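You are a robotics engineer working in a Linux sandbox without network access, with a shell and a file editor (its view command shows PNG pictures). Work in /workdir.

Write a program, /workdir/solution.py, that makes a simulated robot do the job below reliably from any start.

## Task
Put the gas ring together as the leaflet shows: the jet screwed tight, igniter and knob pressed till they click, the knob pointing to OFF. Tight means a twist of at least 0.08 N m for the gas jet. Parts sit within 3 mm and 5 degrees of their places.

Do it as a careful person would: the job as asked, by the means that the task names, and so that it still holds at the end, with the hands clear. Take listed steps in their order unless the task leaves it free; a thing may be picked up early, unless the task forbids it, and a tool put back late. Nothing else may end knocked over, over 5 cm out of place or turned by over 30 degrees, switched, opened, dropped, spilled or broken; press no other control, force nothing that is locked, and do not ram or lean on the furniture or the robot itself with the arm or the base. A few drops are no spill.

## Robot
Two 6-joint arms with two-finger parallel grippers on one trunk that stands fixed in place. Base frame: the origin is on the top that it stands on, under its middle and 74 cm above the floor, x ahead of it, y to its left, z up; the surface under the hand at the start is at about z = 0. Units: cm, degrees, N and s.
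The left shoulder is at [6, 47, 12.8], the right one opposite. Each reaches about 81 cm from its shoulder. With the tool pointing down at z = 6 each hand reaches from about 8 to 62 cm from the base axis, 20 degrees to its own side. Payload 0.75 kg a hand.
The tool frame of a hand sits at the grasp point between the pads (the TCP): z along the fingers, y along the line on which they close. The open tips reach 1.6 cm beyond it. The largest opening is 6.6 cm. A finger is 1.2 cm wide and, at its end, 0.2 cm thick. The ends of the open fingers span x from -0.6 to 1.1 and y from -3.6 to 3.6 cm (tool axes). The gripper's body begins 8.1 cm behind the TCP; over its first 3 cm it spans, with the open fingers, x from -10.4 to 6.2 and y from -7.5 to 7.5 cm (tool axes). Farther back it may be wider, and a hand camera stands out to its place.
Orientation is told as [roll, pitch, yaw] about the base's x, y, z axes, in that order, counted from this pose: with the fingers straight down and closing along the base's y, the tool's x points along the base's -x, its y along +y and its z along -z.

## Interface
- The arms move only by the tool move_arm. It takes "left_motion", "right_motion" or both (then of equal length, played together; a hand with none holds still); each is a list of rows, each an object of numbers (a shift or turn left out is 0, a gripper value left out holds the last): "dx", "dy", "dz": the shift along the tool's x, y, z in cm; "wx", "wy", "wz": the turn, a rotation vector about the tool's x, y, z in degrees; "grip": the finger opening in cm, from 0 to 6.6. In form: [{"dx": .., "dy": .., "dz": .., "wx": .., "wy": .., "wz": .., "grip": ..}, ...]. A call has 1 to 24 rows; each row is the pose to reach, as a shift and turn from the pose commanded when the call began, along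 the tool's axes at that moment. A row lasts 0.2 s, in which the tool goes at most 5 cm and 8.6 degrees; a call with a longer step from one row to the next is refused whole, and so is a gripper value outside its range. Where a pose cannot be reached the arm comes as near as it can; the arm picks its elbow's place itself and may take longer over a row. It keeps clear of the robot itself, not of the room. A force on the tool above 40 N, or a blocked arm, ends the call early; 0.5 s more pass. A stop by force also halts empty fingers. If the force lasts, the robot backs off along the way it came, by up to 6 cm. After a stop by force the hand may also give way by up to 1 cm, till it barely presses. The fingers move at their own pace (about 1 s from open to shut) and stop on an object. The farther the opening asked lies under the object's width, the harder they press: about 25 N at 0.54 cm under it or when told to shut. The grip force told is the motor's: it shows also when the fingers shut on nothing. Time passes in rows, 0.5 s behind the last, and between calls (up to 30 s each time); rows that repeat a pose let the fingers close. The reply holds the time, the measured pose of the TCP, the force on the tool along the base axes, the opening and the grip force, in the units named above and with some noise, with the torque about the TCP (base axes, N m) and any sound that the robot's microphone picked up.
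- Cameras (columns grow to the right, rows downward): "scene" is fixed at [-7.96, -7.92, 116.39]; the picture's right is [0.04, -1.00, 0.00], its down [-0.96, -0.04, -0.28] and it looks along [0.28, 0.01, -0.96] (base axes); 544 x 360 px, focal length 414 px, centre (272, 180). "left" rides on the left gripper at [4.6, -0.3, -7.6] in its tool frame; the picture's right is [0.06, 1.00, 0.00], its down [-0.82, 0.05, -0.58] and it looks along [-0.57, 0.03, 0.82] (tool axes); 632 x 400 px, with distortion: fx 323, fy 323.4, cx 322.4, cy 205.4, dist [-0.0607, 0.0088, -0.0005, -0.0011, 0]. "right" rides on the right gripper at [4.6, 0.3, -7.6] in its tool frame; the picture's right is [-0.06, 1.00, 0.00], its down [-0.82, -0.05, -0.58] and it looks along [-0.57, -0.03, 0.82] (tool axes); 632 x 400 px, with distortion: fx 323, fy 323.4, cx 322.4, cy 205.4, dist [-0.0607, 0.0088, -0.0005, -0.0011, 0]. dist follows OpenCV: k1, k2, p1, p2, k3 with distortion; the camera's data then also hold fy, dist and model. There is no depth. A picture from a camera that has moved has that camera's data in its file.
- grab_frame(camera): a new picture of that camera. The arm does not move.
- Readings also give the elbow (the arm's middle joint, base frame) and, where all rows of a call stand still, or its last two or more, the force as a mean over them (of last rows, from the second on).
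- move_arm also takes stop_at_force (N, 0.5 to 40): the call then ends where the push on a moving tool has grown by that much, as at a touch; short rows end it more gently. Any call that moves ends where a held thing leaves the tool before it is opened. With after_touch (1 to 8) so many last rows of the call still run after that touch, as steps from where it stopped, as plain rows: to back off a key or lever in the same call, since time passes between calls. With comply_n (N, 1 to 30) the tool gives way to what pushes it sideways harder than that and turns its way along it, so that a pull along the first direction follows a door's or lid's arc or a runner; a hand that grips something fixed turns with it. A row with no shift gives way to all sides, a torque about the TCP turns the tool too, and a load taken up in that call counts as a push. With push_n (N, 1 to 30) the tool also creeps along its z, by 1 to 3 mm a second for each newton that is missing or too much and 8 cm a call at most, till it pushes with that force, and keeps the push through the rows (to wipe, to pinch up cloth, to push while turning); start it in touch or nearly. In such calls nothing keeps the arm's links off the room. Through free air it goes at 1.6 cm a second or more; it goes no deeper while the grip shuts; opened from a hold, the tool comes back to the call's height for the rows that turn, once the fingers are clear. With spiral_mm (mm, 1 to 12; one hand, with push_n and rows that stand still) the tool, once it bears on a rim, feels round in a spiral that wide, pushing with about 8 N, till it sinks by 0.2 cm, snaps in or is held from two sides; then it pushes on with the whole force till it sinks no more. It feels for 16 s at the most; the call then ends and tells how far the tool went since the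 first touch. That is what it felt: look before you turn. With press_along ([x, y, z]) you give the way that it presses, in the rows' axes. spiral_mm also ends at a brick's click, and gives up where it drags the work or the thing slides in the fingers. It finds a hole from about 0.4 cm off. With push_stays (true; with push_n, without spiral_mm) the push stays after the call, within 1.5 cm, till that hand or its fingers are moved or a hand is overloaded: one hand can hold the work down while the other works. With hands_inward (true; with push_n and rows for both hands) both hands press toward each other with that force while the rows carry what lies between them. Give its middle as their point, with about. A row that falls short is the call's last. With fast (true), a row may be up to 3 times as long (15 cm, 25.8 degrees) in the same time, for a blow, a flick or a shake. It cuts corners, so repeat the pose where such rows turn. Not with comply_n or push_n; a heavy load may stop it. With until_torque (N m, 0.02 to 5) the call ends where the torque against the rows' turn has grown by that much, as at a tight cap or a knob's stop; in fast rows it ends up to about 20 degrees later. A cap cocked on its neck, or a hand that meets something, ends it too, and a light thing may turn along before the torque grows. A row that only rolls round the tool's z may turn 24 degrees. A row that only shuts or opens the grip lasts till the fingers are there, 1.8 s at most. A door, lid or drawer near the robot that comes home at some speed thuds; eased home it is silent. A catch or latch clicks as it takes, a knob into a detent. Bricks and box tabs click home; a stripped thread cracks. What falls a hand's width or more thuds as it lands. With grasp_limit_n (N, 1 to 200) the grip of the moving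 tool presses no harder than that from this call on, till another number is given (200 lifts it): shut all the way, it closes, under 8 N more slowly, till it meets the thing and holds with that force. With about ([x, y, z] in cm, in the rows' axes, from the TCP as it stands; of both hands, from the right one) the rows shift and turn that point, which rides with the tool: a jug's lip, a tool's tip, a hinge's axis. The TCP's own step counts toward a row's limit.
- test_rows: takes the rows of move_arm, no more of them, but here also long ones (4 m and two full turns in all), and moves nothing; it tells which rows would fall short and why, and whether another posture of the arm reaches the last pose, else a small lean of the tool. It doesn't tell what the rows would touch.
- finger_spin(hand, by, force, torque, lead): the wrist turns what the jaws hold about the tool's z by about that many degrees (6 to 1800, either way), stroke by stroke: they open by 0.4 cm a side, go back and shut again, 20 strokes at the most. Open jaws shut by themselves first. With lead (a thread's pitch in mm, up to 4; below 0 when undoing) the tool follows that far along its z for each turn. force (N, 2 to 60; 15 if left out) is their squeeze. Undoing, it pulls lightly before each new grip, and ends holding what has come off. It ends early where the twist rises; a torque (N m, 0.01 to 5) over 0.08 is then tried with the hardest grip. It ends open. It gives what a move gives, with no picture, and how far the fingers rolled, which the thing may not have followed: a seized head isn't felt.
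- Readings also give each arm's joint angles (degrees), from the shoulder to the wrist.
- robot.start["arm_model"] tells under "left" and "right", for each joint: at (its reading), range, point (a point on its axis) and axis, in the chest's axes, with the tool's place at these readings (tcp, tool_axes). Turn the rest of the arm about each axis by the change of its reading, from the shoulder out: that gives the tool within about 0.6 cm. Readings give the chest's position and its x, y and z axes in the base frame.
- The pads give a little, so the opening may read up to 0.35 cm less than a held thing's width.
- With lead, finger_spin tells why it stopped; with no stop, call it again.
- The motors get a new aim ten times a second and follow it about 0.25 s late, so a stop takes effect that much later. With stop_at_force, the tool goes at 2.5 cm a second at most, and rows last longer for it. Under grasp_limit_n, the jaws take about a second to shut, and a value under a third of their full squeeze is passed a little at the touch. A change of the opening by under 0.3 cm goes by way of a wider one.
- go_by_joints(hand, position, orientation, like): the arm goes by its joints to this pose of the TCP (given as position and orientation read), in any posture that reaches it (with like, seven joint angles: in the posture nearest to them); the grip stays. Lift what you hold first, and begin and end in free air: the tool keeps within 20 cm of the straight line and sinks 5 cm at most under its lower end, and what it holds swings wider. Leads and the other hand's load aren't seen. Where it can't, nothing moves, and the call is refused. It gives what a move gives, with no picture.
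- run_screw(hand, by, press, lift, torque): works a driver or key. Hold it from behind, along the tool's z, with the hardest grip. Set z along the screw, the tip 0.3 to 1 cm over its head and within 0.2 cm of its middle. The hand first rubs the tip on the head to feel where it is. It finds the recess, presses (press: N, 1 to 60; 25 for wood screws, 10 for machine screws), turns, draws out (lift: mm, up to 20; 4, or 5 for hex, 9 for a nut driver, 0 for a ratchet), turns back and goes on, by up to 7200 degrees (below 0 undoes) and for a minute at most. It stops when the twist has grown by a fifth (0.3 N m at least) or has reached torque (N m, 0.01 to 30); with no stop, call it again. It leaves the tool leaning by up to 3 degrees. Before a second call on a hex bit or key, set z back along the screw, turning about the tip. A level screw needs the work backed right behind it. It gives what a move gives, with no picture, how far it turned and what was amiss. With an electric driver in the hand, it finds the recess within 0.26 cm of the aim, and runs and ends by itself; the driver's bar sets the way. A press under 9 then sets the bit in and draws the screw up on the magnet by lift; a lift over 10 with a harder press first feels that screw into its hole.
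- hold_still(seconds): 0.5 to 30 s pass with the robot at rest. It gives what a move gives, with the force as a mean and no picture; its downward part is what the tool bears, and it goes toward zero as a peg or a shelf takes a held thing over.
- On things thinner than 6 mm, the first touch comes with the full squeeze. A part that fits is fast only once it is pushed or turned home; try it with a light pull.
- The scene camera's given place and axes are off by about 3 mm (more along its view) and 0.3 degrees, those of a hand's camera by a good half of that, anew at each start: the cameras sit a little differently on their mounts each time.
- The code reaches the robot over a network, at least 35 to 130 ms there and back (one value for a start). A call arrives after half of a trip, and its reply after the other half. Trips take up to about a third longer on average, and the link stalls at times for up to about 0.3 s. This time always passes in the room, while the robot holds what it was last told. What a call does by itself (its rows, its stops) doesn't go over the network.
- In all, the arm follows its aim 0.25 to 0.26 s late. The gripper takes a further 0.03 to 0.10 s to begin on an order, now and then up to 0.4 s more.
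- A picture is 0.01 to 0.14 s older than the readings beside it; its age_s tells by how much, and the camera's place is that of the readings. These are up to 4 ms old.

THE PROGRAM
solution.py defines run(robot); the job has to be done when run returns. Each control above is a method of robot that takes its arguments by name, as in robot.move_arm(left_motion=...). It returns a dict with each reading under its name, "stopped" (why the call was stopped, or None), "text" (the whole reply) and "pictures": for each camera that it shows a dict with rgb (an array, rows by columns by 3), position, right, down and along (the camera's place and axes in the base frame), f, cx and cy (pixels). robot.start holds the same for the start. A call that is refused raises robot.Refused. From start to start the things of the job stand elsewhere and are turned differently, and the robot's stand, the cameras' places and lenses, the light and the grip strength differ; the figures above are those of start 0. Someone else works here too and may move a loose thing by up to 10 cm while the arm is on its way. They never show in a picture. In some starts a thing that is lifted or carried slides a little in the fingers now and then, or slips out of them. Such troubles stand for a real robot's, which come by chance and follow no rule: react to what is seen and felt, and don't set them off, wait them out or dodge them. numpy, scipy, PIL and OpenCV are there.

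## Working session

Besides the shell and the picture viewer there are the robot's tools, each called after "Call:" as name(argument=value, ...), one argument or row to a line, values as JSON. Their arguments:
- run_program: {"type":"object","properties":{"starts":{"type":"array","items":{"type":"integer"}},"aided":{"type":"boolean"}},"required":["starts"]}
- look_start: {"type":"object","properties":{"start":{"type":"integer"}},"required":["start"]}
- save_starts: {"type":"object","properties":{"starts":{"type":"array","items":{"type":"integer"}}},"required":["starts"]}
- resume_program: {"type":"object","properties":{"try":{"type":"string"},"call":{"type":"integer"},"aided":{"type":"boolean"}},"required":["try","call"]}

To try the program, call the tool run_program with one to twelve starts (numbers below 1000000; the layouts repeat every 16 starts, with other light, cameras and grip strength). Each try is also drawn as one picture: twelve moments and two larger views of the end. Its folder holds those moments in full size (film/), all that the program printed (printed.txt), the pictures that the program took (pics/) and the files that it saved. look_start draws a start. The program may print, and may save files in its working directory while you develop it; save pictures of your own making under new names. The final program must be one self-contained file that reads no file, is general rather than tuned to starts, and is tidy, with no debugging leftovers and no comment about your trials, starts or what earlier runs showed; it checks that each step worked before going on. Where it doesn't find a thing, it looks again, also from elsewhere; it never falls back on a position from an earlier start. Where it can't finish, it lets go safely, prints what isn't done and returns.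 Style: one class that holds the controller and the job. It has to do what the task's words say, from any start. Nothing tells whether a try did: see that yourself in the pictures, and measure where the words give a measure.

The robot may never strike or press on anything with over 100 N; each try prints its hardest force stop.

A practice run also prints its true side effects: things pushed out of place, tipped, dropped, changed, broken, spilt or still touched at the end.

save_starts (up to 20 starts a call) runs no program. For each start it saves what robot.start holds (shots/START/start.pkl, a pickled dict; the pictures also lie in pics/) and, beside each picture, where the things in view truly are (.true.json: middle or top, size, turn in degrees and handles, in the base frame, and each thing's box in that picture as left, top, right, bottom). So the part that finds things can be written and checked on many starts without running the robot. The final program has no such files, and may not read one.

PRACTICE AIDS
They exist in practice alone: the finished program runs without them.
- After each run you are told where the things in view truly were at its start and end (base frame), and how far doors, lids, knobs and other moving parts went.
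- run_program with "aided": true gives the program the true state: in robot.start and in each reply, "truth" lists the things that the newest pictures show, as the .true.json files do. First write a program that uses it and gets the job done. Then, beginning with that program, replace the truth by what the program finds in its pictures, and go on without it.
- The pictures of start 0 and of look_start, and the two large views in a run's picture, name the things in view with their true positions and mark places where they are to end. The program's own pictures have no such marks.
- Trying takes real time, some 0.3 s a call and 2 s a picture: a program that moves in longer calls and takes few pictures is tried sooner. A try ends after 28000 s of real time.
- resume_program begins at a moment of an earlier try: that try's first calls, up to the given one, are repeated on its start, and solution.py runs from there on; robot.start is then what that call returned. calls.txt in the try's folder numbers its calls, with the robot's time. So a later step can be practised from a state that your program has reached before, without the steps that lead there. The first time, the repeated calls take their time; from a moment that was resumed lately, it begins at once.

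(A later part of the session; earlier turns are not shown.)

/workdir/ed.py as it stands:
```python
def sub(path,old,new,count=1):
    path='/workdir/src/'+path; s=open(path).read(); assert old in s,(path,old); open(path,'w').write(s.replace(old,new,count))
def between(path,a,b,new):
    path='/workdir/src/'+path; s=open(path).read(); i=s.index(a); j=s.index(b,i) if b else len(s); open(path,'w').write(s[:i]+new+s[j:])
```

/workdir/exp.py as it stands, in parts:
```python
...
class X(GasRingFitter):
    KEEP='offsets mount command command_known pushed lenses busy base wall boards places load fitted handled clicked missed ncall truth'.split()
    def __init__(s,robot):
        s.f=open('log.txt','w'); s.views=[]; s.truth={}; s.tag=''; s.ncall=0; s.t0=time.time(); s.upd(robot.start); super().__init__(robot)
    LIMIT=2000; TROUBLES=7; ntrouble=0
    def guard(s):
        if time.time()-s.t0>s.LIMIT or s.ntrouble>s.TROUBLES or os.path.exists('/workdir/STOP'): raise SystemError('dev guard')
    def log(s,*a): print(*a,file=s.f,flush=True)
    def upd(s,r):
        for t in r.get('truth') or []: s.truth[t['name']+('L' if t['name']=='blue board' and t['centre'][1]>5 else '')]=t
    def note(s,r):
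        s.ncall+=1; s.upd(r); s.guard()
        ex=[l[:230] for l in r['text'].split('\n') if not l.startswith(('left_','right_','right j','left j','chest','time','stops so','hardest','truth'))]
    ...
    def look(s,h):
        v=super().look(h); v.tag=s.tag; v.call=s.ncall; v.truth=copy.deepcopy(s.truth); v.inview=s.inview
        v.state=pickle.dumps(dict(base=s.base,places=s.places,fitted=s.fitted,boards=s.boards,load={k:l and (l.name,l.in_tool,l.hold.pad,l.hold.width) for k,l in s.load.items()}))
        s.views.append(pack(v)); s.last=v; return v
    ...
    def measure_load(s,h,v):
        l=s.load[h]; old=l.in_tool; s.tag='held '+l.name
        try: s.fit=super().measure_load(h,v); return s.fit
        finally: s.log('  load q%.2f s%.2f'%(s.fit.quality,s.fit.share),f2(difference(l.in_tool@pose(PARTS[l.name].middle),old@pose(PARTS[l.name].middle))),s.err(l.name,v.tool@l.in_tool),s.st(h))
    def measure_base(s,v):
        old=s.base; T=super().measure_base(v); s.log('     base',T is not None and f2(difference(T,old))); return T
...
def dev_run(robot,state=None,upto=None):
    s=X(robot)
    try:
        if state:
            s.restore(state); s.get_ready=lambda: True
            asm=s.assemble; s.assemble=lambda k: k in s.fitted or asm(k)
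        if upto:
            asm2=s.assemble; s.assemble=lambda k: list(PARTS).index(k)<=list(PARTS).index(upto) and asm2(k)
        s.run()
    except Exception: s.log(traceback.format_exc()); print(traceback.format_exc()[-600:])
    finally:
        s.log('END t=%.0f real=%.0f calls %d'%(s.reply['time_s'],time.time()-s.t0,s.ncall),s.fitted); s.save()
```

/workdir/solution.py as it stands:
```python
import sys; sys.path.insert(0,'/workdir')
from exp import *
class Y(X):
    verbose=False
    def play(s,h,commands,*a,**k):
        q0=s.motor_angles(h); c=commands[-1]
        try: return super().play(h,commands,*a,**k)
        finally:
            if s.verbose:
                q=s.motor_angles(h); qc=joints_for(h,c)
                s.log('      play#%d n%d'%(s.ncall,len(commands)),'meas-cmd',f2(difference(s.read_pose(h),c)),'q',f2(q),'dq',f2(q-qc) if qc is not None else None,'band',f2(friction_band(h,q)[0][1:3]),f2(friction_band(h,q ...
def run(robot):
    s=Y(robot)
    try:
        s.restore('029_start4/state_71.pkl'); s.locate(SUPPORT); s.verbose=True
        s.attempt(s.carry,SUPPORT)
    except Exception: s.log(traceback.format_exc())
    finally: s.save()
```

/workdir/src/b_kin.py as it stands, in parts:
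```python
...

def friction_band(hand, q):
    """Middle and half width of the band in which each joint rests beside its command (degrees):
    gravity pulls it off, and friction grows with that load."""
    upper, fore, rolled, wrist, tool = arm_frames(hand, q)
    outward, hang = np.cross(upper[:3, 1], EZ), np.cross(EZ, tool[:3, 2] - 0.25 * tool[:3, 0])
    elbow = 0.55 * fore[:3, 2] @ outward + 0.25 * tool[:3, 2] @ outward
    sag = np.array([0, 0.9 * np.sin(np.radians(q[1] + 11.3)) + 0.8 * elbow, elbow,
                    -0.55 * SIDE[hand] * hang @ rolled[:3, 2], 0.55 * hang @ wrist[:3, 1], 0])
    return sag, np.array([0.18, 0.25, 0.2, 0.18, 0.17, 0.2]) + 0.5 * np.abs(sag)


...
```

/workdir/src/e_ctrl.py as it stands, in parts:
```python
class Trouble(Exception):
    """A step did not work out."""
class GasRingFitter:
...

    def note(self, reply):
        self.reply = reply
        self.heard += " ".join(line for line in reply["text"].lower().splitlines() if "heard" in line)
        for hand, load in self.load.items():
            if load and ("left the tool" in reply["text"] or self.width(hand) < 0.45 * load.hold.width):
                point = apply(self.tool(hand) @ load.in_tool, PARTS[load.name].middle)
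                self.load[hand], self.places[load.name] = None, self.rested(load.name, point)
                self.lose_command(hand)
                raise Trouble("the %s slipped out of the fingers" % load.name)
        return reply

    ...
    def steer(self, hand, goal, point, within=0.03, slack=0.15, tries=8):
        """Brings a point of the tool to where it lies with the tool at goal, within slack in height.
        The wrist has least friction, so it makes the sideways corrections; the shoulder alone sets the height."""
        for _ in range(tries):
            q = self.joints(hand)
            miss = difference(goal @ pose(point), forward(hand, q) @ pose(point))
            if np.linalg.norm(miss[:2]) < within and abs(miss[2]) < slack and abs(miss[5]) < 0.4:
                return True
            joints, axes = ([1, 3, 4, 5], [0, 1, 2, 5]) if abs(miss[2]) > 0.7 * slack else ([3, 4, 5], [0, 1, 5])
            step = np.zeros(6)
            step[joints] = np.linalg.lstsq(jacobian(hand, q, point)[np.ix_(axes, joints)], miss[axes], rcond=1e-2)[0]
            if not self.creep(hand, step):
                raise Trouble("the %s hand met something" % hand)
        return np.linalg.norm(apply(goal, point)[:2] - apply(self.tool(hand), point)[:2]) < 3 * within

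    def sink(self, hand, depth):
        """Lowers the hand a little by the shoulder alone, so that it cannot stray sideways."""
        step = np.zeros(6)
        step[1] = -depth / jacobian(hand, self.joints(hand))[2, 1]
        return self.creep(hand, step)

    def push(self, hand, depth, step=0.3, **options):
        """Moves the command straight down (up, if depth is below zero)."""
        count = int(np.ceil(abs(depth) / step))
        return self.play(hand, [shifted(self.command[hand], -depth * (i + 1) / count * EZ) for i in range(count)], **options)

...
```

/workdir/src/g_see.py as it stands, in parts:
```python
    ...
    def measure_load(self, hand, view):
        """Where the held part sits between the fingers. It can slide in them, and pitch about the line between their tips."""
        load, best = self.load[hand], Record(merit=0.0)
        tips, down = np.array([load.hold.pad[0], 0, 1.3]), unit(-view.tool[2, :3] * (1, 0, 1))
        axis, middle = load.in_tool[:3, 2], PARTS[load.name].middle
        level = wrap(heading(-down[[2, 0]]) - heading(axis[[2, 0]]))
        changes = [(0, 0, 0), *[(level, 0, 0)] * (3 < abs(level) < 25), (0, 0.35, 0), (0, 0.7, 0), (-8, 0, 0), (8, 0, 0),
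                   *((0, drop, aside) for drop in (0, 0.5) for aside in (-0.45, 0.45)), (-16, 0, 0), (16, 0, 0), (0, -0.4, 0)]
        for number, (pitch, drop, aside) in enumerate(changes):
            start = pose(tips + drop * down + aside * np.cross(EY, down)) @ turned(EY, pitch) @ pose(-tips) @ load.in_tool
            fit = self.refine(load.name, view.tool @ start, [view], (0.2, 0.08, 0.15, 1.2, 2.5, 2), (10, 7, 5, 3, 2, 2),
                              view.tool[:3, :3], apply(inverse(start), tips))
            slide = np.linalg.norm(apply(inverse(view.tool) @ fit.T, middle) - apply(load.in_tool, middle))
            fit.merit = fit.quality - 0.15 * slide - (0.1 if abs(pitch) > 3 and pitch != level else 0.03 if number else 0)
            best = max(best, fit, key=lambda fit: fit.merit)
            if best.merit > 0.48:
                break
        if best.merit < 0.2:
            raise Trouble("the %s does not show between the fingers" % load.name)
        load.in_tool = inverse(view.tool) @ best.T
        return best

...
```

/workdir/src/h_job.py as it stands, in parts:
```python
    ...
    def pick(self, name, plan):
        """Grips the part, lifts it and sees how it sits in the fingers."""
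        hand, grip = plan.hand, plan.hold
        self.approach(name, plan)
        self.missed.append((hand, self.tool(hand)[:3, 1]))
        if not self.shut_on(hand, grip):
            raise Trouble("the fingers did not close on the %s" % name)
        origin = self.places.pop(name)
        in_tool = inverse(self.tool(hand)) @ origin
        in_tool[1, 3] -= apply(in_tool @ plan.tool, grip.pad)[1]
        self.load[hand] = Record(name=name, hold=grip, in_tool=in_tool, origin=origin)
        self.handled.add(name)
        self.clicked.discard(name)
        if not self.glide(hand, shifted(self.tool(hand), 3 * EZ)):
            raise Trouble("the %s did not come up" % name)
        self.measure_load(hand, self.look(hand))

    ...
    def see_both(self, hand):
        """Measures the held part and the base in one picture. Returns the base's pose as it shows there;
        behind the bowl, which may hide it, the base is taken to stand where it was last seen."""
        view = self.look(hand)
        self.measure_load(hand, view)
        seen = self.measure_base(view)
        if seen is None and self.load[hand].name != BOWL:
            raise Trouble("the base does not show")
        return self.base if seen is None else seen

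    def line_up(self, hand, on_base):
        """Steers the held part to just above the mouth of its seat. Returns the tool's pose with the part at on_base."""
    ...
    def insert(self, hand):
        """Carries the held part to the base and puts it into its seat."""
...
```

```bash
cd /workdir; cut -c1-250 runs/031_start4/log.txt
```

```text
located pan support #76 [43.82 30.51 0.81] err[-0.34 0.62 0.15] T4/3 y1
approach pan support left tilt -10 cost 0.5 pad [0.35 1.05] goal [36.94 -5.46 6.12] T0 real=8
      play#77 n7 meas-cmd [-0.24 0.04 -1.13 0.27 1.86 0.51] q [17.14 7.94 107.04 -2.56 56.71 13.72] dq [-0.07 1.49 0.12 0.26 0.26 0.32] band [0.72 0.53] [0.61 0.47] F [3.10 -0.60 -0.40]
      play#79 n3 meas-cmd [-0.20 -0.03 -0.32 0.06 0.65 -0.16] q [16.87 9.55 109.36 -3.02 52.33 13.18] dq [0.06 0.32 0.15 0.19 0.16 -0.20] band [0.74 0.52] [0.62 0.46] F [0.50 0.10 0.60]
      play#80 n1 meas-cmd [-0.14 0.03 -0.47 0.18 0.53 -0.39] q [16.81 9.70 109.50 -2.64 52.27 13.30] dq [0.00 0.47 0.29 0.04 -0.23 -0.41] band [0.74 0.52] [0.62 0.46] F [-0.40 0.60 -1.10]
      play#82 n4 meas-cmd [-0.14 0.11 -0.25 -0.14 0.59 0.26] q [17.06 11.32 110.83 -3.03 49.17 14.10] dq [-0.24 0.24 0.14 0.40 0.14 -0.20] band [0.75 0.50] [0.62 0.45] F [-0.10 0.30 2.20]
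      play#83 n1 meas-cmd [-0.20 0.21 -0.40 0.23 0.61 0.18] q [17.12 11.41 111.05 -2.97 49.37 13.83] dq [-0.18 0.33 0.35 -0.04 -0.03 0.02] band [0.75 0.50] [0.62 0.45] F [-0.70 0.30 0.10]
      play#84 n1 meas-cmd [-0.45 0.12 -1.16 0.46 1.97 -0.08] q [17.25 11.39 111.01 -3.10 49.04 13.95] dq [-0.05 1.40 0.31 0.24 0.30 -0.27] band [0.75 0.50] [0.62 0.45] F [1.80 -1.50 -0.60]
      play#85 n1 meas-cmd [-0.41 0.12 -1.28 0.44 1.84 0.22] q [17.28 11.31 111.11 -3.59 49.12 14.79] dq [-0.03 1.53 0.42 0.12 -0.04 0.13] band [0.75 0.50] [0.62 0.45] F [1.40 -1.00 -1.50]
  down q0.77 err[-0.33 0.69 0.03] T3/3 y0 miss [-0.05 0.03 -0.13 0.20 -0.14 0.31] #85 F[1.40 -1.00 -1.50] w6.18
      play#86 n1 meas-cmd [-0.42 0.11 -1.27 0.35 1.85 0.20] q [17.24 11.28 111.13 -3.45 49.10 14.66] dq [-0.06 1.49 0.44 0.25 -0.06 0.01] band [0.75 0.50] [0.62 0.45] F [1.80 0.00 -0.80]
      play#87 n3 meas-cmd [-0.68 0.37 -2.24 1.36 3.07 0.02] q [17.27 9.65 108.69 -3.61 54.37 14.38] dq [-0.03 2.40 1.08 -0.48 -0.13 0.21] band [0.73 0.52] [0.62 0.46] F [0.60 0.00 -7.40]
  load q0.78 s0.86 [-0.01 -0.05 -0.08 0.28 -0.59 -0.21] err[-0.29 0.68 0.13] T4/4 y0 #88 F[0.60 0.00 -7.40] w4.66
      play#89 n20 meas-cmd [-0.37 0.45 -1.63 2.01 1.14 -0.14] q [60.27 40.37 48.54 -9.00 85.47 56.08] dq [0.11 0.46 2.11 -0.01 -0.26 0.00] band [1.17 0.57] [0.83 0.49] F [-3.80 5.00 -7.50]
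  load q0.80 s0.90 [0.00 0.01 0.01 -0.05 0.01 0.02] err[0.21 0.51 0.17] T1/1 y1 #90 F[-3.80 5.00 -7.50] w4.66
     base [0.07 -0.01 -0.01 0.04 0.00 -0.09]
      SEEN [-0.22 0.33 2.01] y-0.1 t1.0 TRUE [-0.10 0.40 1.84] y180.0 t1
      play#91 n1 meas-cmd [-0.32 0.23 -1.09 1.35 0.94 -0.37] q [60.26 40.56 50.81 -9.31 82.72 56.40] dq [0.11 0.58 0.90 0.18 0.11 -0.29] band [1.17 0.58] [0.83 0.49] F [0.10 -1.70 -3.10]
      play#92 n1 meas-cmd [-0.37 0.39 -2.59 3.00 1.72 -0.37] q [60.27 40.44 51.16 -9.03 82.24 56.60] dq [0.11 1.90 1.25 0.05 0.27 -0.31] band [1.17 0.58] [0.83 0.49] F [0.10 -0.20 -6.20]
      play#93 n1 meas-cmd [-0.37 0.26 -3.00 3.08 2.00 -0.44] q [60.26 40.58 50.98 -9.20 81.81 56.60] dq [0.10 2.39 1.07 0.26 0.15 -0.37] band [1.17 0.58] [0.84 0.49] F [1.60 -2.80 -6.60]
      play#94 n1 meas-cmd [-0.18 0.19 -3.34 3.24 1.64 -0.54] q [60.26 40.54 51.03 -9.20 81.80 56.61] dq [0.11 2.76 1.12 -0.13 -0.32 -0.40] band [1.17 0.58] [0.84 0.49] F [3.50 -5.90 -5.30]
      play#95 n1 meas-cmd [-0.30 0.30 -3.63 3.87 2.17 -0.45] q [60.27 40.46 50.95 -8.93 82.64 56.65] dq [0.11 3.07 1.04 0.01 0.27 -0.39] band [1.17 0.58] [0.83 0.49] F [0.40 -0.50 -7.30]
      play#96 n1 meas-cmd [-0.29 0.26 -3.79 3.96 2.33 -0.51] q [60.24 40.39 50.84 -9.33 82.16 56.55] dq [0.09 3.28 0.93 0.12 0.32 -0.49] band [1.17 0.58] [0.83 0.49] F [2.90 -5.80 -7.00]
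      play#97 n1 meas-cmd [-0.13 0.21 -3.84 3.88 1.95 -0.54] q [60.22 40.33 50.84 -9.20 82.21 56.61] dq [0.07 3.36 0.92 -0.16 -0.03 -0.48] band [1.17 0.58] [0.83 0.49] F [3.90 -7.80 -5.90]
      play#98 n1 meas-cmd [-0.14 0.30 -3.81 4.06 1.87 -0.18] q [60.26 40.28 50.90 -9.20 82.38 56.35] dq [0.10 3.31 0.99 -0.38 0.14 -0.10] band [1.17 0.58] [0.83 0.49] F [1.60 -2.80 -7.30]
      play#99 n1 meas-cmd [-0.17 0.28 -3.86 4.02 1.96 -0.42] q [60.26 40.27 50.98 -8.93 81.91 56.42] dq [0.10 3.30 1.07 -0.25 0.04 -0.35] band [1.17 0.58] [0.83 0.49] F [3.80 -8.20 -6.40]
  load q0.79 s0.88 [0.00 -0.00 -0.01 0.08 0.02 0.01] err[0.28 0.54 0.14] T0/0 y0 #100 F[3.80 -8.20 -6.40] w4.68
     base [-0.02 0.04 0.05 0.02 0.01 0.07]
      SEEN [-0.03 -0.11 0.92] y-0.3 t0.4 TRUE [0.00 0.00 0.84] y180.0 t0
      play#101 n2 meas-cmd [-0.31 0.30 -1.24 1.34 0.82 -0.28] q [60.25 40.19 51.49 -9.38 81.77 56.93] dq [0.09 0.36 1.57 0.06 -0.39 -0.13] band [1.17 0.58] [0.83 0.49] F [-1.90 2.20 -5.60]
      play#102 n1 meas-cmd [-0.26 0.42 -1.42 1.80 0.91 -0.02] q [60.21 40.44 51.37 -9.19 81.36 56.69] dq [0.06 0.61 1.46 -0.11 -0.05 0.04] band [1.17 0.58] [0.84 0.49] F [-0.60 0.10 -4.60]
      play#103 n1 meas-cmd [-0.29 0.37 -1.64 2.15 1.09 -0.30] q [60.26 40.91 50.92 -8.95 82.07 56.61] dq [0.10 1.08 1.01 -0.09 0.28 -0.25] band [1.17 0.58] [0.84 0.49] F [-2.60 5.80 -7.50]
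      play#104 n1 meas-cmd [-0.40 0.15 -2.68 2.62 1.69 -0.42] q [60.37 40.91 50.91 -9.24 82.16 56.76] dq [0.21 2.14 1.00 0.20 -0.06 -0.20] band [1.17 0.58] [0.84 0.49] F [0.90 -3.40 -6.40]
      play#105 n1 meas-cmd [-0.46 0.03 -3.01 2.79 1.90 -0.49] q [60.44 40.91 50.77 -9.42 82.21 56.83] dq [0.29 2.55 0.85 0.29 -0.08 -0.19] band [1.17 0.58] [0.84 0.49] F [2.80 -6.10 -5.20]
      play#106 n1 meas-cmd [-0.49 -0.05 -3.37 2.98 2.12 -0.54] q [60.47 40.98 50.67 -9.47 82.31 56.87] dq [0.31 2.97 0.76 0.40 -0.13 -0.21] band [1.17 0.58] [0.84 0.49] F [2.60 -7.80 -6.20]
      play#107 n1 meas-cmd [-0.52 -0.08 -3.71 3.15 2.41 -0.60] q [60.46 40.87 50.82 -9.39 82.33 56.85] dq [0.30 3.23 0.90 0.57 -0.25 -0.26] band [1.17 0.58] [0.84 0.49] F [2.40 -5.80 -9.50]
      play#108 n1 meas-cmd [-0.56 -0.11 -4.01 3.38 2.59 -0.66] q [60.49 40.81 50.86 -9.48 82.30 56.89] dq [0.33 3.50 0.95 0.62 -0.28 -0.28] band [1.17 0.58] [0.84 0.49] F [4.20 -9.80 -7.70]
  lined up [-0.07 0.01 0.38 0.54 -0.08 -0.05] #108 F[4.20 -9.80 -7.70] w4.67
      play#109 n2 meas-cmd [-0.45 0.03 -3.28 3.28 1.70 -0.54] q [60.38 39.93 53.08 -9.25 80.21 57.15] dq [0.43 2.96 0.65 -0.14 0.06 -0.12] band [1.16 0.58] [0.83 0.49] F [4.90 -8.80 -4.10]
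  lowered 0.12 [-0.06 0.00 0.14 -0.25 -0.25 0.01] #109 F[4.90 -8.80 -4.10] w4.67 TRUE [0.00 0.10 0.04] y180.0 t0
  load q0.80 s0.92 [-0.00 0.00 -0.01 0.10 -0.07 0.01] err[0.25 0.53 0.14] T0/0 y1 #110 F[4.90 -8.80 -4.10] w4.67
     base [0.04 -0.01 0.03 -0.01 -0.16 -0.00]
      SEEN [-0.09 0.02 0.17] y-0.0 t0.4 TRUE [0.00 0.10 0.04] y180.0 t0
  press_home True #110 F[4.90 -8.80 -4.10] w4.67
      play#111 n1 meas-cmd [-0.19 0.21 -1.51 1.54 1.10 0.03] q [60.37 39.95 53.09 -9.25 80.18 57.15] dq [-0.01 1.18 0.59 0.20 0.11 -0.01] band [1.17 0.58] [0.83 0.49] F [0.70 -1.40 -1.80]
      play#112 n1 meas-cmd [-0.14 0.16 -1.23 1.33 1.01 -0.01] q [60.34 39.89 52.68 -9.21 80.42 57.04] dq [-0.04 1.12 0.18 0.24 0.35 -0.12] band [1.17 0.58] [0.83 0.49] F [0.70 -1.90 1.00]
      play#113 n4 meas-cmd [-0.12 0.25 -1.34 1.01 0.64 0.10] q [60.34 39.76 46.86 -9.35 86.13 56.10] dq [-0.04 0.11 2.25 0.03 -1.14 0.26] band [1.16 0.58] [0.83 0.49] F [-1.30 3.00 -1.20]
     base [-0.02 0.02 0.03 0.00 -0.05 0.01]
INSPECT pan support #114 q0.84 SEEN [-0.00 0.09 0.06] y-0.0 t0.2 TRUE [0.00 0.10 0.04] y180.0 t0 True
```

```bash
cd /workdir; for d in runs/029_start4 runs/029_start13 runs/027* runs/028*; do for f in $d/solution.py $d/log.txt $(ls $d/state_* 2>/dev/null| head -20 | tr '\n' ' ' | cut -d' ' -f1-1) $d/data.pkl $d/film.png; do [ -e $f ] && echo "$(date -r $f +%T) $f"; done; done; grep -h "CHECKPOINT\|^END" runs/029_start4/log.txt runs/029_start13/log.txt | cut -c1-100; nproc; free -g | head -2
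```

```text
20:05:36 runs/029_start4/solution.py
20:30:47 runs/029_start4/log.txt
20:13:39 runs/029_start4/state_172.pkl
20:30:47 runs/029_start4/data.pkl
00:00:00 runs/029_start4/film.png
20:05:39 runs/029_start13/solution.py
20:39:00 runs/029_start13/log.txt
20:21:34 runs/029_start13/state_538.pkl
20:39:00 runs/029_start13/data.pkl
00:00:00 runs/029_start13/film.png
19:45:02 runs/027_start2/solution.py
19:50:24 runs/027_start2/log.txt
19:50:24 runs/027_start2/data.pkl
00:00:00 runs/027_start2/film.png
19:52:28 runs/028_start2/solution.py
19:54:55 runs/028_start2/log.txt
19:54:55 runs/028_start2/data.pkl
00:00:00 runs/028_start2/film.png
CHECKPOINT 71 gas jet t=123 real=212
CHECKPOINT 172 drip bowl t=287 real=482
CHECKPOINT 216 igniter t=349 real=631
CHECKPOINT 255 burner body t=396 real=722
CHECKPOINT 292 flame crown t=461 real=877
CHECKPOINT 324 burner cover t=490 real=935
CHECKPOINT 357 pan support t=527 real=1003
CHECKPOINT 448 control knob t=626 real=1266
END t=731 real=1510 calls 518 ['gas jet', 'drip bowl', 'igniter', 'burner body', 'flame crown', 'bur
CHECKPOINT 59 gas jet t=97 real=166
CHECKPOINT 538 drip bowl t=566 real=954
CHECKPOINT 598 igniter t=632 real=1108
CHECKPOINT 629 burner body t=666 real=1175
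CHECKPOINT 744 flame crown t=803 real=1476
CHECKPOINT 775 burner cover t=839 real=1551
CHECKPOINT 829 pan support t=925 real=1866
CHECKPOINT 871 control knob t=966 real=1953
END t=990 real=2000 calls 892 ['gas jet', 'drip bowl', 'igniter', 'burner body', 'flame crown', 'bur
2
               total        used        free      shared  buff/cache   available
Mem:               3           0           3           0           0           3
```

```bash
cd /workdir
python - <<'E'
from ed import *
sub('b_kin.py','''def friction_band(hand, q):
    """Middle and half width of the band in which each joint rests beside its command (degrees):
    gravity pulls it off, and friction grows with that load."""''','''def friction_band(hand, q, laden):
    """Middle and half width of the band in which each joint rests beside its command (degrees):
    gravity pulls it off, the more with a heavy part in the hand, and friction grows with that load."""''')
sub('b_kin.py','''0.8 * elbow, elbow,
''','''0.8 * elbow + 0.3 * laden, elbow + 0.7 * laden,
''')
import re
for f in ('e_ctrl.py',):
    p='src/'+f; s=open(p).read()
    s=re.sub(r'friction_band\(hand, (\w+)\)',r'self.band(hand, \1)',s); open(p,'w').write(s)
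sub('e_ctrl.py','''    def note(self, reply):''','''    def laden(self, hand):
        return self.load[hand] is not None and self.load[hand].name == SUPPORT

    def band(self, hand, q):
        return friction_band(hand, q, self.laden(hand))

    def note(self, reply):''')
sub('e_ctrl.py','''        The wrist has least friction, so it makes the sideways corrections; the shoulder alone sets the height."""''',
'''        The wrist has least friction, so it makes the sideways corrections. The shoulder alone sets the height,
        but the elbow lifts a heavy part."""''')
sub('e_ctrl.py','''            joints, axes = ([1, 3, 4, 5], [0, 1, 2, 5]) if''','''            lifter = 2 if self.laden(hand) and miss[2] > 0 else 1
            joints, axes = ([lifter, 3, 4, 5], [0, 1, 2, 5]) if''')
between('e_ctrl.py','    def sink(','    def push(','')
sub('g_see.py','''            fit.merit = fit.quality - 0.15 * slide - (0.1 if abs(pitch) > 3 and pitch != level else 0.03 if number else 0)
''','''            doubt = 0.1 if abs(pitch) > 3 and pitch != level else 0.03 if number else 0
            fit.merit = fit.quality - 0.15 * slide - doubt - (0.08 if number and load.name == COVER else 0)
''')
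sub('h_job.py','''        """Measures the held part and the base in one picture. Returns the base's pose as it shows there;
        behind the bowl, which may hide it, the base is taken to stand where it was last seen."""
        view = self.look(hand)
        self.measure_load(hand, view)
        seen = self.measure_base(view)
        if seen is None and self.load[hand].name != BOWL:
            raise Trouble("the base does not show")
        return self.base if seen is None else seen
''','''        """Measures the held part and the base in one picture. Returns the base's pose as it shows there;
        where the part has come to hide it, the base is taken to stand where it was last seen."""
        load, view = self.load[hand], self.look(hand)
        self.measure_load(hand, view)
        seen = self.measure_base(view)
        load.base = load.base if seen is None else seen
        if load.base is None and load.name != BOWL:
            raise Trouble("the base does not show")
        return self.base if load.base is None else load.base
''')
sub('h_job.py','in_tool=in_tool, origin=origin)','in_tool=in_tool, origin=origin, base=None)')
E
grep -n "sink\|friction_band" src/*.py exp.py | cut -c1-140
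sed -i "s/s.log('END t=%.0f real=%.0f calls %d'%(s.reply\['time_s'\],time.time()-s.t0,s.ncall),s.fitted)/import resource; s.log('END t=%.0f real=%.0f calls %d cpu=%.0f mem=%.0f'%(s.reply['time_s'],time.time()-s.t0,s.ncall,time.process_time(),resource.getrusage(0).ru_maxrss\/1e3),len(s.fitted))/; s/LIMIT=2000; TROUBLES=7/LIMIT=2700; TROUBLES=9/" exp.py; tail -3 exp.py
cat > dev_solution.py <<'E'
import sys; sys.path.insert(0,'/workdir')
from exp import *
def run(robot): dev_run(robot)
E
cp dev_solution.py solution.py; python -c "import solution"
```

```text
src/b_kin.py:50:def friction_band(hand, q, laden):
src/e_ctrl.py:62:        return friction_band(hand, q, self.laden(hand))
    except Exception: s.log(traceback.format_exc()); print(traceback.format_exc()[-600:])
    finally:
        import resource; s.log('END t=%.0f real=%.0f calls %d cpu=%.0f mem=%.0f'%(s.reply['time_s'],time.time()-s.t0,s.ncall,time.process_time(),resource.getrusage(0).ru_maxrss/1e3),len(s.fitted)); s.save()
```

Call:
run_program(
  starts=[0,33,7,19],
  aided=true,
)

```text
start 0: the program ran to its end; ended at 352 s after 173 calls; force stops 0; side effects: none; picture: runs/032_start0/film.png
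truly, at the start (base frame, cm): gas ring base middle [35.0, -6.0, 3.8], turned -90.0 degrees; drip bowl middle [45.4, -42.7, 1.9], turned -170.0 degrees; burner body middle [17.5, -25.4, 1.7], turned -56.0 degrees; flame crown middle [22.4, -43.5, 1.7], turned -23.0 degrees; burner cover middle [25.0, -54.6, 0.9], turned -160.0 degrees; pan support middle [41.1, 32.6, 2.9], turned 155.0 degrees; gas jet middle [23.1, 39.9, 0.8], turned 174.0 degrees; control knob middle [15.4, 32.8, 1.2], turned 121.0 degrees; blue board middle [34.4, 25.1, 1.0], turned -95.0 degrees; blue board middle [33.6, -38.7, 0.5], turned -84.0 degrees; leaflet middle [61.6, -3.4, 13.3], turned -92.0 degrees
truly, at the end (base frame, cm): gas ring base middle [35.0, -6.0, 3.8], turned -90.0 degrees; drip bowl middle [45.4, -42.7, 1.9], turned -170.0 degrees; burner body middle [17.5, -25.4, 1.7], turned -56.0 degrees; flame crown middle [22.4, -43.5, 1.7], turned -23.0 degrees; burner cover middle [25.0, -54.6, 0.9], turned -160.0 degrees; pan support middle [41.1, 32.6, 2.9], turned 155.0 degrees; gas jet middle [23.1, 39.9, 0.8], turned 174.0 degrees; control knob middle [15.4, 32.8, 1.2], turned 121.0 degrees; blue board middle [34.4, 25.1, 1.0], turned -95.0 degrees; blue board middle [33.6, -38.7, 0.5], turned -84.0 degrees
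^^^^^^^^^^^^^^^^^^^^^^^^^^^^^^^^^^^^^^^^^
  File "/tmp/_all_1000.py", line 960, in play
    reply = self.note(self.robot.move_arm(**{hand + "_motion": rows}, **options))
  File "/workdir/exp.py", line 16, in note
    s.ncall+=1; s.upd(r); s.guard()
                          ~~~~~~~^^
  File "/workdir/exp.py", line 11, in guard
    if time.time()-s.t0>s.LIMIT or s.ntrouble>s.TROUBLES or os.path.exists('/workdir/STOP'): raise SystemError('dev guard')
                                                                                             ^^^^^^^^^^^^^^^^^^^^^^^^^^^^^^
SystemError: dev guard

start 33: the program ran to its end; ended at 662 s after 464 calls; force stops 0; side effects: none; picture: runs/032_start33/film.png
truly, at the start (base frame, cm): gas ring base middle [30.0, -6.0, 3.8], turned -90.0 degrees; drip bowl middle [38.6, -44.0, 1.9], turned -91.0 degrees; burner body middle [13.1, -23.7, 2.7], turned 81.0 degrees; flame crown middle [30.2, -57.3, 0.7], turned 99.0 degrees; burner cover middle [9.8, -12.6, 0.7], turned -115.0 degrees; pan support middle [35.8, 24.3, 3.4], turned -103.0 degrees; control knob middle [18.3, 40.8, 1.8], turned 49.0 degrees; blue board middle [31.7, 26.2, 1.0], turned -103.0 degrees; leaflet middle [56.8, -3.6, 13.3], turned -89.0 degrees; blue board middle [28.4, -33.5, 0.5], turned -84.0 degrees
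truly, at the end (base frame, cm): gas ring base middle [30.0, -6.0, 3.8], turned -90.0 degrees; drip bowl middle [31.8, -5.9, 5.5], turned -89.0 degrees; burner body middle [31.8, -6.0, 6.3], turned 68.0 degrees; flame crown middle [31.8, -5.9, 8.1], turned 117.0 degrees; burner cover middle [31.9, -5.9, 8.8], turned -81.0 degrees; pan support middle [31.7, -6.1, 8.4], turned -180.0 degrees; igniter middle [28.0, -6.0, 6.5], turned -84.0 degrees; control knob middle [19.2, -6.0, 7.4], turned -90.0 degrees; blue board middle [28.4, -33.5, 0.5], turned -84.0 degrees; blue board middle [31.7, 26.3, 1.0], turned -103.0 degrees; leaflet middle [56.8, -3.6, 13.3], turned -89.0 degrees
The gas ring is put together.

start 7: the program ran to its end; ended at 804 s after 550 calls; force stops 0; side effects: none; picture: runs/032_start7/film.png
truly, at the start (base frame, cm): gas ring base middle [30.0, 4.0, 3.8], turned -90.0 degrees; drip bowl middle [33.9, -20.7, 1.9], turned 25.0 degrees; burner body middle [24.1, -42.5, 2.2], turned -92.0 degrees; flame crown middle [37.3, -35.5, 1.7], turned 64.0 degrees; burner cover middle [10.3, -9.3, 0.7], turned 4.0 degrees; pan support middle [32.5, 28.1, 3.4], turned -18.0 degrees; gas jet middle [12.6, 32.9, 0.9], turned -87.0 degrees; control knob middle [24.8, 48.8, 1.9], turned -33.0 degrees; blue board middle [31.5, 33.5, 1.0], turned -102.0 degrees; leaflet middle [55.5, 4.0, 13.3], turned -90.0 degrees; blue board middle [31.5, -25.5, 0.5], turned -78.0 degrees
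truly, at the end (base frame, cm): gas ring base middle [29.9, 4.2, 3.8], turned -89.0 degrees; drip bowl middle [31.7, 4.2, 5.5], turned -90.0 degrees; burner body middle [31.6, 4.2, 6.3], turned 34.0 degrees; flame crown middle [31.6, 4.3, 8.1], turned 123.0 degrees; burner cover middle [31.6, 4.3, 8.8], turned -26.0 degrees; pan support middle [31.7, 4.2, 8.4], turned 0.0 degrees; igniter middle [27.9, 4.2, 6.4], turned 70.0 degrees; control knob middle [19.1, 4.1, 7.4], turned -89.0 degrees; blue board middle [31.5, 33.5, 1.0], turned -102.0 degrees; blue board middle [31.5, -25.5, 0.5], turned -78.0 degrees; leaflet middle [55.5, 4.0, 13.3], turned -90.0 degrees
The gas ring is put together.

start 19: the program ran to its end; ended at 814 s after 565 calls; force stops 0; side effects: none; picture: runs/032_start19/film.png
truly, at the start (base frame, cm): gas ring base middle [35.0, -1.5, 3.8], turned -92.0 degrees; drip bowl middle [36.2, -46.3, 1.9], turned -69.0 degrees; burner body middle [19.6, -31.7, 2.7], turned 152.0 degrees; flame crown middle [13.6, -11.1, 0.7], turned 133.0 degrees; burner cover middle [21.6, -46.4, 1.7], turned 101.0 degrees; pan support middle [37.1, 28.9, 3.4], turned -95.0 degrees; gas jet middle [29.0, 46.2, 0.9], turned -150.0 degrees; igniter middle [45.4, 13.6, 0.5], turned -12.0 degrees; control knob middle [20.9, 14.8, 1.2], turned -98.0 degrees; blue board middle [32.7, 30.2, 1.0], turned -95.0 degrees; blue board middle [34.2, -34.8, 0.5], turned -82.0 degrees; leaflet middle [60.5, -1.0, 13.3], turned -90.0 degrees
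truly, at the end (base frame, cm): gas ring base middle [35.0, -1.6, 3.8], turned -92.0 degrees; drip bowl middle [36.7, -1.7, 5.5], turned -95.0 degrees; burner body middle [36.7, -1.6, 6.3], turned 136.0 degrees; flame crown middle [36.8, -1.6, 8.1], turned 116.0 degrees; burner cover middle [36.8, -1.5, 8.8], turned -68.0 degrees; pan support middle [36.7, -1.7, 8.4], turned 178.0 degrees; igniter middle [33.0, -1.5, 6.4], turned 32.0 degrees; control knob middle [24.2, -1.2, 7.4], turned -92.0 degrees; blue board middle [34.2, -34.8, 0.5], turned -82.0 degrees; blue board middle [32.7, 30.2, 1.0], turned -95.0 degrees
The gas ring is put together.
```

```bash
cd /workdir; for d in runs/032_*; do echo "== $d $(date -r $d/solution.py +%T) $(date -r $d/log.txt +%T)"; grep -h "TROUBLE\|^END\|CHECKPOINT\|^survey\|SPIRAL" $d/log.txt | cut -c1-150; done
```

```text
== runs/032_start0 21:59:12 22:06:42
survey: wall-base 63.7 boards 2 missing []
CHECKPOINT 74 gas jet t=141 real=210
!! TROUBLE in try_part #82 the gas jet is not where it was
!! TROUBLE in try_part #91 the gas jet is not where it was
!! TROUBLE in try_part #103 the gas jet is not where it was
!! TROUBLE in try_part #112 the gas jet is not where it was
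!! TROUBLE in try_part #124 the gas jet is not where it was
!! TROUBLE in try_part #133 the gas jet is not where it was
!! TROUBLE in try_part #145 the gas jet is not where it was
!! TROUBLE in try_part #154 the gas jet is not where it was
!! TROUBLE in try_part #163 the gas jet is not where it was
!! TROUBLE in try_part #172 the gas jet is not where it was
    if time.time()-s.t0>s.LIMIT or s.ntrouble>s.TROUBLES or os.path.exists('/workdir/STOP'): raise SystemError('dev guard')
END t=350 real=448 calls 173 cpu=80 mem=749 0
== runs/032_start19 21:59:14 22:20:19
survey: wall-base 67.3 boards 2 missing []
CHECKPOINT 66 gas jet t=123 real=192
  SPIRAL [-0.12 0.03 -0.19 -0.35 -0.40 0.12] #115 F[0.50 -1.10 -1.40] w1.59 TRUE [0.00 -0.04 0.35] y243.0 t0
CHECKPOINT 183 drip bowl t=319 real=421
  SPIRAL [-0.27 0.36 -0.43 1.04 -0.34 -0.92] #223 F[-2.10 -1.60 -1.80] w3.94 TRUE [-0.31 0.45 0.31] y12.0 t2
  SPIRAL [-0.06 -0.33 -1.01 1.50 -0.90 1.04] #259 F[8.00 14.00 3.30] w3.95 TRUE [-0.19 -0.15 0.21] y-1.0 t1
CHECKPOINT 264 igniter t=430 real=603
!! TROUBLE in try_part #279 the left hand met something on its way down
  SPIRAL [-0.10 -0.09 -0.59 0.28 0.15 -0.47] #338 F[-0.70 0.40 1.50] w0.85 TRUE [-0.11 0.03 0.06] y124.0 t1
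CHECKPOINT 342 burner body t=558 real=772
CHECKPOINT 382 flame crown t=598 real=834
CHECKPOINT 417 burner cover t=632 real=885
CHECKPOINT 455 pan support t=678 real=962
  SPIRAL [-0.03 0.22 -0.67 -1.33 -1.38 0.10] #509 F[1.60 -3.50 0.80] w4.66 TRUE [0.00 -0.04 0.04] y270.0 t0
CHECKPOINT 514 control knob t=755 real=1145
  SPIRAL [-0.20 0.04 -1.18 -1.29 -0.65 -0.16] #552 F[-1.30 -1.70 5.40] w1.28 TRUE [-0.01 0.02 0.05] y0.0 t1
END t=814 real=1264 calls 565 cpu=101 mem=397 8
== runs/032_start33 21:59:12 22:14:49
survey: wall-base 63.5 boards 2 missing []
CHECKPOINT 75 gas jet t=138 real=214
  SPIRAL [-0.14 0.23 -0.24 -0.94 -0.58 -0.26] #102 F[0.40 0.50 -0.80] w1.59 TRUE [0.00 0.00 0.35] y66.0 t0
CHECKPOINT 164 drip bowl t=308 real=407
CHECKPOINT 204 igniter t=350 real=463
CHECKPOINT 249 burner body t=404 real=538
CHECKPOINT 280 flame crown t=439 real=589
CHECKPOINT 321 burner cover t=483 real=650
CHECKPOINT 362 pan support t=521 real=708
CHECKPOINT 396 control knob t=557 real=760
  SPIRAL [-0.05 -0.22 -1.20 1.32 0.27 0.74] #451 F[0.10 -0.20 1.00] w1.28 TRUE [0.00 0.00 0.05] y0.0 t1
END t=662 real=936 calls 464 cpu=78 mem=1133 8
== runs/032_start7 21:59:12 22:18:32
survey: wall-base 63.6 boards 2 missing ['gas jet']
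CHECKPOINT 69 gas jet t=131 real=203
CHECKPOINT 177 drip bowl t=306 real=413
CHECKPOINT 222 igniter t=360 real=491
CHECKPOINT 253 burner body t=400 real=542
  SPIRAL [0.03 -0.06 -0.69 -0.00 -0.14 -0.19] #286 F[-1.60 -1.60 3.60] w5.79 TRUE [0.10 0.07 0.14] y122.0 t5
CHECKPOINT 291 flame crown t=446 real=618
CHECKPOINT 321 burner cover t=477 real=668
CHECKPOINT 355 pan support t=513 real=726
!! TROUBLE in try_part #367 the pan support slipped out of the fingers
CHECKPOINT 463 control knob t=686 real=936
!! TROUBLE in try_part #476 the control knob slipped out of the fingers
  SPIRAL [-0.13 -0.12 -1.16 0.70 0.35 0.08] #537 F[0.60 1.20 -0.10] w1.30 TRUE [-0.00 0.09 0.05] y0.0 t0
END t=804 real=1159 calls 550 cpu=91 mem=400 8
```

```bash
cd /workdir; sed -n '/CHECKPOINT 74/,/#103/p' runs/032_start0/log.txt | cut -c1-170; echo; sed -n '/CHECKPOINT 183/,/CHECKPOINT 342/p' runs/032_start19/log.txt | cut -c1-170
```

```text
CHECKPOINT 74 gas jet t=141 real=210
located gas jet #78 [23.49 40.15 0.86] err[0.32 -0.57 0.12] T86/89
approach gas jet left tilt 45 cost 6.3 pad [0.35 1.05] goal [36.96 -6.19 5.62] T0 real=244
  down q0.30 err[0.32 -0.52 0.11] T85/89 miss [0.03 -0.02 1.96 0.06 -0.11 0.09] #82 F[-0.10 -0.20 1.80] w3.40
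!! TROUBLE in try_part #82 the gas jet is not where it was
located gas jet #87 [23.60 40.21 0.86] err[0.42 -0.52 0.13] T85/89
approach gas jet left tilt 45 cost 6.4 pad [0.35 1.05] goal [36.96 -6.19 5.62] T0 real=263
  down q0.30 err[0.30 -0.49 0.12] T86/89 miss [0.03 0.00 1.95 0.14 -0.03 -0.02] #91 F[0.40 -1.20 1.20] w3.41
!! TROUBLE in try_part #91 the gas jet is not where it was
located gas jet #96 [23.61 40.26 0.82] err[0.44 -0.46 0.10] T85/89
approach gas jet left tilt 40 cost 6.3 pad [0.35 1.05] goal [36.96 -6.19 5.62] T0 real=286
  down q0.30 err[0.31 -0.55 0.17] T85/89 miss [-0.01 -0.02 1.92 0.39 0.11 -0.14] #103 F[0.50 -0.90 1.20] w3.39

CHECKPOINT 183 drip bowl t=319 real=421
located drip bowl #187 [35.71 -46.25 1.11] err[-0.49 0.05 0.03] T1/0 y-12
approach drip bowl right tilt -10 cost 0.4 pad [0.35 1.05] goal [36.73 -1.62 4.57] T0 real=429
  down q0.51 err[-0.44 -0.07 -0.02] T1/0 y-11 miss [-0.01 0.04 -0.02 -0.25 -0.39 0.31] #195 F[1.60 0.10 -2.40] w5.54
  load q0.45 s0.56 [-0.05 0.01 -0.05 -0.16 0.18 0.09] err[-0.43 -0.03 0.04] T1/0 y-11 #198 F[1.00 -0.30 -4.80] w3.95
  load q0.40 s0.50 [-0.04 -0.02 0.00 -0.32 0.25 -0.61] err[0.21 -0.09 -0.09] T0/0 y-10 #200 F[1.70 0.20 -0.50] w3.95
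     base [0.08 -0.18 -0.09 -0.01 -0.00 0.12]
      SEEN [-0.35 0.31 3.75] y0.6 t0.1 TRUE [-0.41 0.25 3.71] y11.0 t0
  load q0.43 s0.56 [-0.02 -0.00 -0.00 -0.12 0.08 -0.69] err[0.15 -0.10 -0.09] T0/0 y-9 #210 F[0.00 1.00 -1.50] w3.95
     base [0.00 0.10 0.01 0.08 -0.03 -0.40]
      SEEN [0.06 -0.10 2.03] y1.1 t0.2 TRUE [0.00 -0.04 2.12] y10.0 t0
  lined up [0.06 -0.02 1.89 0.41 0.29 -0.34] #218 F[1.70 1.70 -2.10] w3.95
  lowered 0.57 [0.17 0.06 0.57 0.27 -0.60 0.07] #222 F[-0.70 -1.70 7.90] w3.95 TRUE [-0.00 0.06 0.62] y9.0 t5
    #223 t=375.1 ['the right tool went since the first touch: [-0.26, 0.34, -0.42]', 'stopped in row 2 (right hand): it sank and bears again, or is held from two sides; t
  SPIRAL [-0.27 0.36 -0.43 1.04 -0.34 -0.92] #223 F[-2.10 -1.60 -1.80] w3.94 TRUE [-0.31 0.45 0.31] y12.0 t2
  load q0.49 s0.67 [0.08 0.02 -0.12 -0.64 0.96 -0.21] err[0.18 -0.12 -0.08] T1/2 y-13 #224 F[-2.10 -1.60 -1.80] w3.94
     base [-0.01 -0.05 -0.01 -0.01 0.09 -0.09]
      SEEN [-0.23 0.45 0.25] y-0.4 t1.5 TRUE [-0.31 0.45 0.31] y12.0 t2
  press_home True #224 F[-2.10 -1.60 -1.80] w3.94
     base [0.00 0.00 0.00 -0.08 0.09 0.08]
INSPECT drip bowl #228 q0.48 SEEN [-0.13 0.39 0.15] y-0.4 t0.6 TRUE [-0.11 0.36 0.21] y11.0 t1 False
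     base [-0.04 0.09 0.04 0.04 -0.30 -0.07]
INSPECT drip bowl #233 q0.72 SEEN [-0.07 0.33 0.11] y10.0 t1.3 TRUE [-0.11 0.36 0.21] y11.0 t1 False
     base [0.03 0.00 0.04 0.05 -0.30 0.00]
INSPECT drip bowl #233 q0.72 SEEN [-0.07 0.33 0.11] y10.4 t1.3 TRUE [-0.11 0.36 0.21] y11.0 t1 False
located drip bowl #233 [36.68 -1.31 4.68] err[0.08 -0.03 -0.10] T1/1 y-1
approach drip bowl right tilt -10 cost 0.8 pad [0.35 1.05] goal [36.74 -1.66 4.57] T0 real=523
  down q0.63 err[0.11 -0.09 -0.13] T1/1 y0 miss [0.06 -0.07 -0.19 -0.35 0.17 0.20] #242 F[1.70 4.00 1.30] w5.59
  load q0.52 s0.83 [-0.02 0.00 0.03 0.73 0.07 1.99] err[0.17 -0.03 -0.06] T0/0 y1 #245 F[1.30 0.90 -2.70] w3.96
  load q0.46 s0.70 [-0.03 -0.03 0.00 -0.22 0.12 0.38] err[0.21 -0.06 -0.13] T0/0 y0 #247 F[-3.00 -4.70 -2.80] w3.96
     base False
      SEEN [0.31 -0.08 3.78] y0.0 t0.1 TRUE [0.10 -0.04 3.92] y-1.0 t0
  load q0.52 s0.84 [0.01 0.00 -0.00 0.10 -0.04 0.35] err[0.16 -0.09 -0.12] T0/0 y0 #250 F[-0.60 -1.20 -1.30] w3.96
     base False
      SEEN [0.01 -0.05 1.94] y-0.4 t0.3 TRUE [-0.10 0.06 2.02] y-1.0 t0
  lined up [0.01 -0.01 1.80 -0.43 -0.12 -0.03] #255 F[1.90 3.40 -2.00] w3.96
  lowered 1.07 [0.02 0.07 1.07 0.43 -0.45 0.01] #258 F[1.10 3.50 -1.30] w3.96 TRUE [-0.10 0.16 1.21] y0.0 t1
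    #259 t=427.1 ['the right tool went since the first touch: [-0.14, -0.44, 0.03]']
  SPIRAL [-0.06 -0.33 -1.01 1.50 -0.90 1.04] #259 F[8.00 14.00 3.30] w3.95 TRUE [-0.19 -0.15 0.21] y-1.0 t1
  load q0.52 s0.83 [0.06 0.02 -0.04 0.83 1.76 0.09] err[0.14 -0.08 -0.11] T1/1 y1 #260 F[8.00 14.00 3.30] w3.95
     base [0.06 -0.10 -0.02 -0.03 0.13 0.05]
      SEEN [-0.16 -0.13 0.11] y0.8 t1.2 TRUE [-0.19 -0.15 0.21] y-1.0 t1
  press_home True #260 F[8.00 14.00 3.30] w3.95
     base [-0.01 0.03 -0.03 -0.06 0.08 -0.04]
INSPECT drip bowl #264 q0.51 SEEN [-0.03 -0.05 0.02] y-1.1 t0.3 TRUE [0.00 -0.04 0.12] y-3.0 t0 True
CHECKPOINT 264 igniter t=430 real=603
located igniter #270 [45.82 15.34 0.40] err[0.05 0.10 -0.04] T88/90
approach igniter left tilt -85 cost 3.6 pad [0.35 1.25] goal [24.08 5.02 6.50] T90 real=623
  down q0.75 err[-0.01 -0.02 -0.10] T88/90 miss [0.24 -0.26 0.48 -0.58 -0.29 0.11] #279 F[2.10 -3.30 -0.40] w2.77
!! TROUBLE in try_part #279 the left hand met something on its way down
located igniter #285 [45.80 15.37 0.38] err[0.04 0.13 -0.13] T90/90
approach igniter left tilt -90 cost 2.5 pad [0.35 1.25] goal [24.08 5.02 6.50] T90 real=661
  down q0.74 err[0.02 -0.03 -0.15] T91/90 miss [-0.08 -0.11 0.19 0.68 0.08 -0.22] #297 F[2.20 -3.70 8.30] w2.84
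  load q0.59 s0.77 [-0.02 0.02 -0.01 0.01 0.09 -1.43] err[0.08 -0.06 -0.18] T92/90 #300 F[-0.10 0.40 -2.10] w0.85
  load q0.62 s0.80 [0.09 -0.01 -0.02 -0.01 -2.42 0.63] err[0.21 0.01 -0.14] T87/88 #302 F[-1.40 4.10 -0.10] w0.85
  lowered 0.45 [0.18 -0.27 0.42 -0.77 -0.37 0.39] #306 F[0.50 -2.90 0.10] w0.85 TRUE [-8.27 4.44 0.16] y120.0 t90
     base [-0.05 0.10 0.05 -0.13 -0.42 0.23]
INSPECT igniter #313 q0.69 SEEN [-8.16 4.30 0.13] y126.2 t90.4 TRUE [-8.17 4.35 0.16] y119.0 t90 False
located igniter #313 [24.30 4.68 6.48] err[0.07 0.08 -0.03] T90/90
approach igniter right tilt 45 cost 5.9 pad [0.35 1.42] goal [33.04 -1.45 4.66] T0 real=707
  down q0.74 err[0.30 0.24 -0.04] T87/90 miss [-0.10 0.10 0.09 -0.37 -0.65 -0.20] #322 F[-2.00 -4.20 11.50] w2.83
  load q0.62 s0.75 [0.02 -0.00 -0.06 0.25 -2.30 0.74] err[0.30 0.19 -0.04] T89/89 #325 F[0.30 0.40 -1.80] w0.85
  load q0.71 s0.79 [0.01 -0.01 -0.04 0.07 -0.14 0.18] err[0.17 -0.09 -0.17] T0/1 #327 F[0.10 0.30 1.20] w0.85
     base [0.16 -0.09 -0.00 0.03 -0.08 0.38]
      SEEN [-0.25 0.18 3.41] y-0.7 t0.2 TRUE [-0.22 0.22 3.56] y123.0 t1
  load q0.69 s0.79 [0.00 -0.00 -0.01 0.03 0.02 0.09] err[0.20 -0.18 -0.21] T0/0 #333 F[0.60 3.10 -1.90] w0.85
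     base [0.01 0.01 0.08 0.10 -0.09 0.26]
      SEEN [-0.00 -0.05 1.25] y-0.4 t0.2 TRUE [-0.01 0.03 1.56] y124.0 t0
  lined up [0.01 0.01 1.08 -0.43 0.23 0.10] #334 F[-0.70 -1.60 0.80] w0.85
  lowered 0.27 [0.11 0.04 0.28 -0.19 -0.56 0.21] #337 F[-3.10 -2.90 7.00] w0.85 TRUE [0.08 0.13 0.66] y125.0 t1
    #338 t=554.5 ['the right tool went since the first touch: [-0.11, -0.09, -0.6]', 'heard: snap', 'stopped in row 2 (right hand): it sank and bears again, or is held fr
  SPIRAL [-0.10 -0.09 -0.59 0.28 0.15 -0.47] #338 F[-0.70 0.40 1.50] w0.85 TRUE [-0.11 0.03 0.06] y124.0 t1
  press_home True #338 F[-0.70 0.40 1.50] w0.85
     base [-0.01 0.03 0.09 -0.07 -0.05 0.15]
INSPECT igniter #342 q0.84 SEEN [-0.06 -0.12 -0.15] y-0.3 t0.1 TRUE [-0.01 0.03 0.06] y124.0 t0 True
CHECKPOINT 342 burner body t=558 real=772
```

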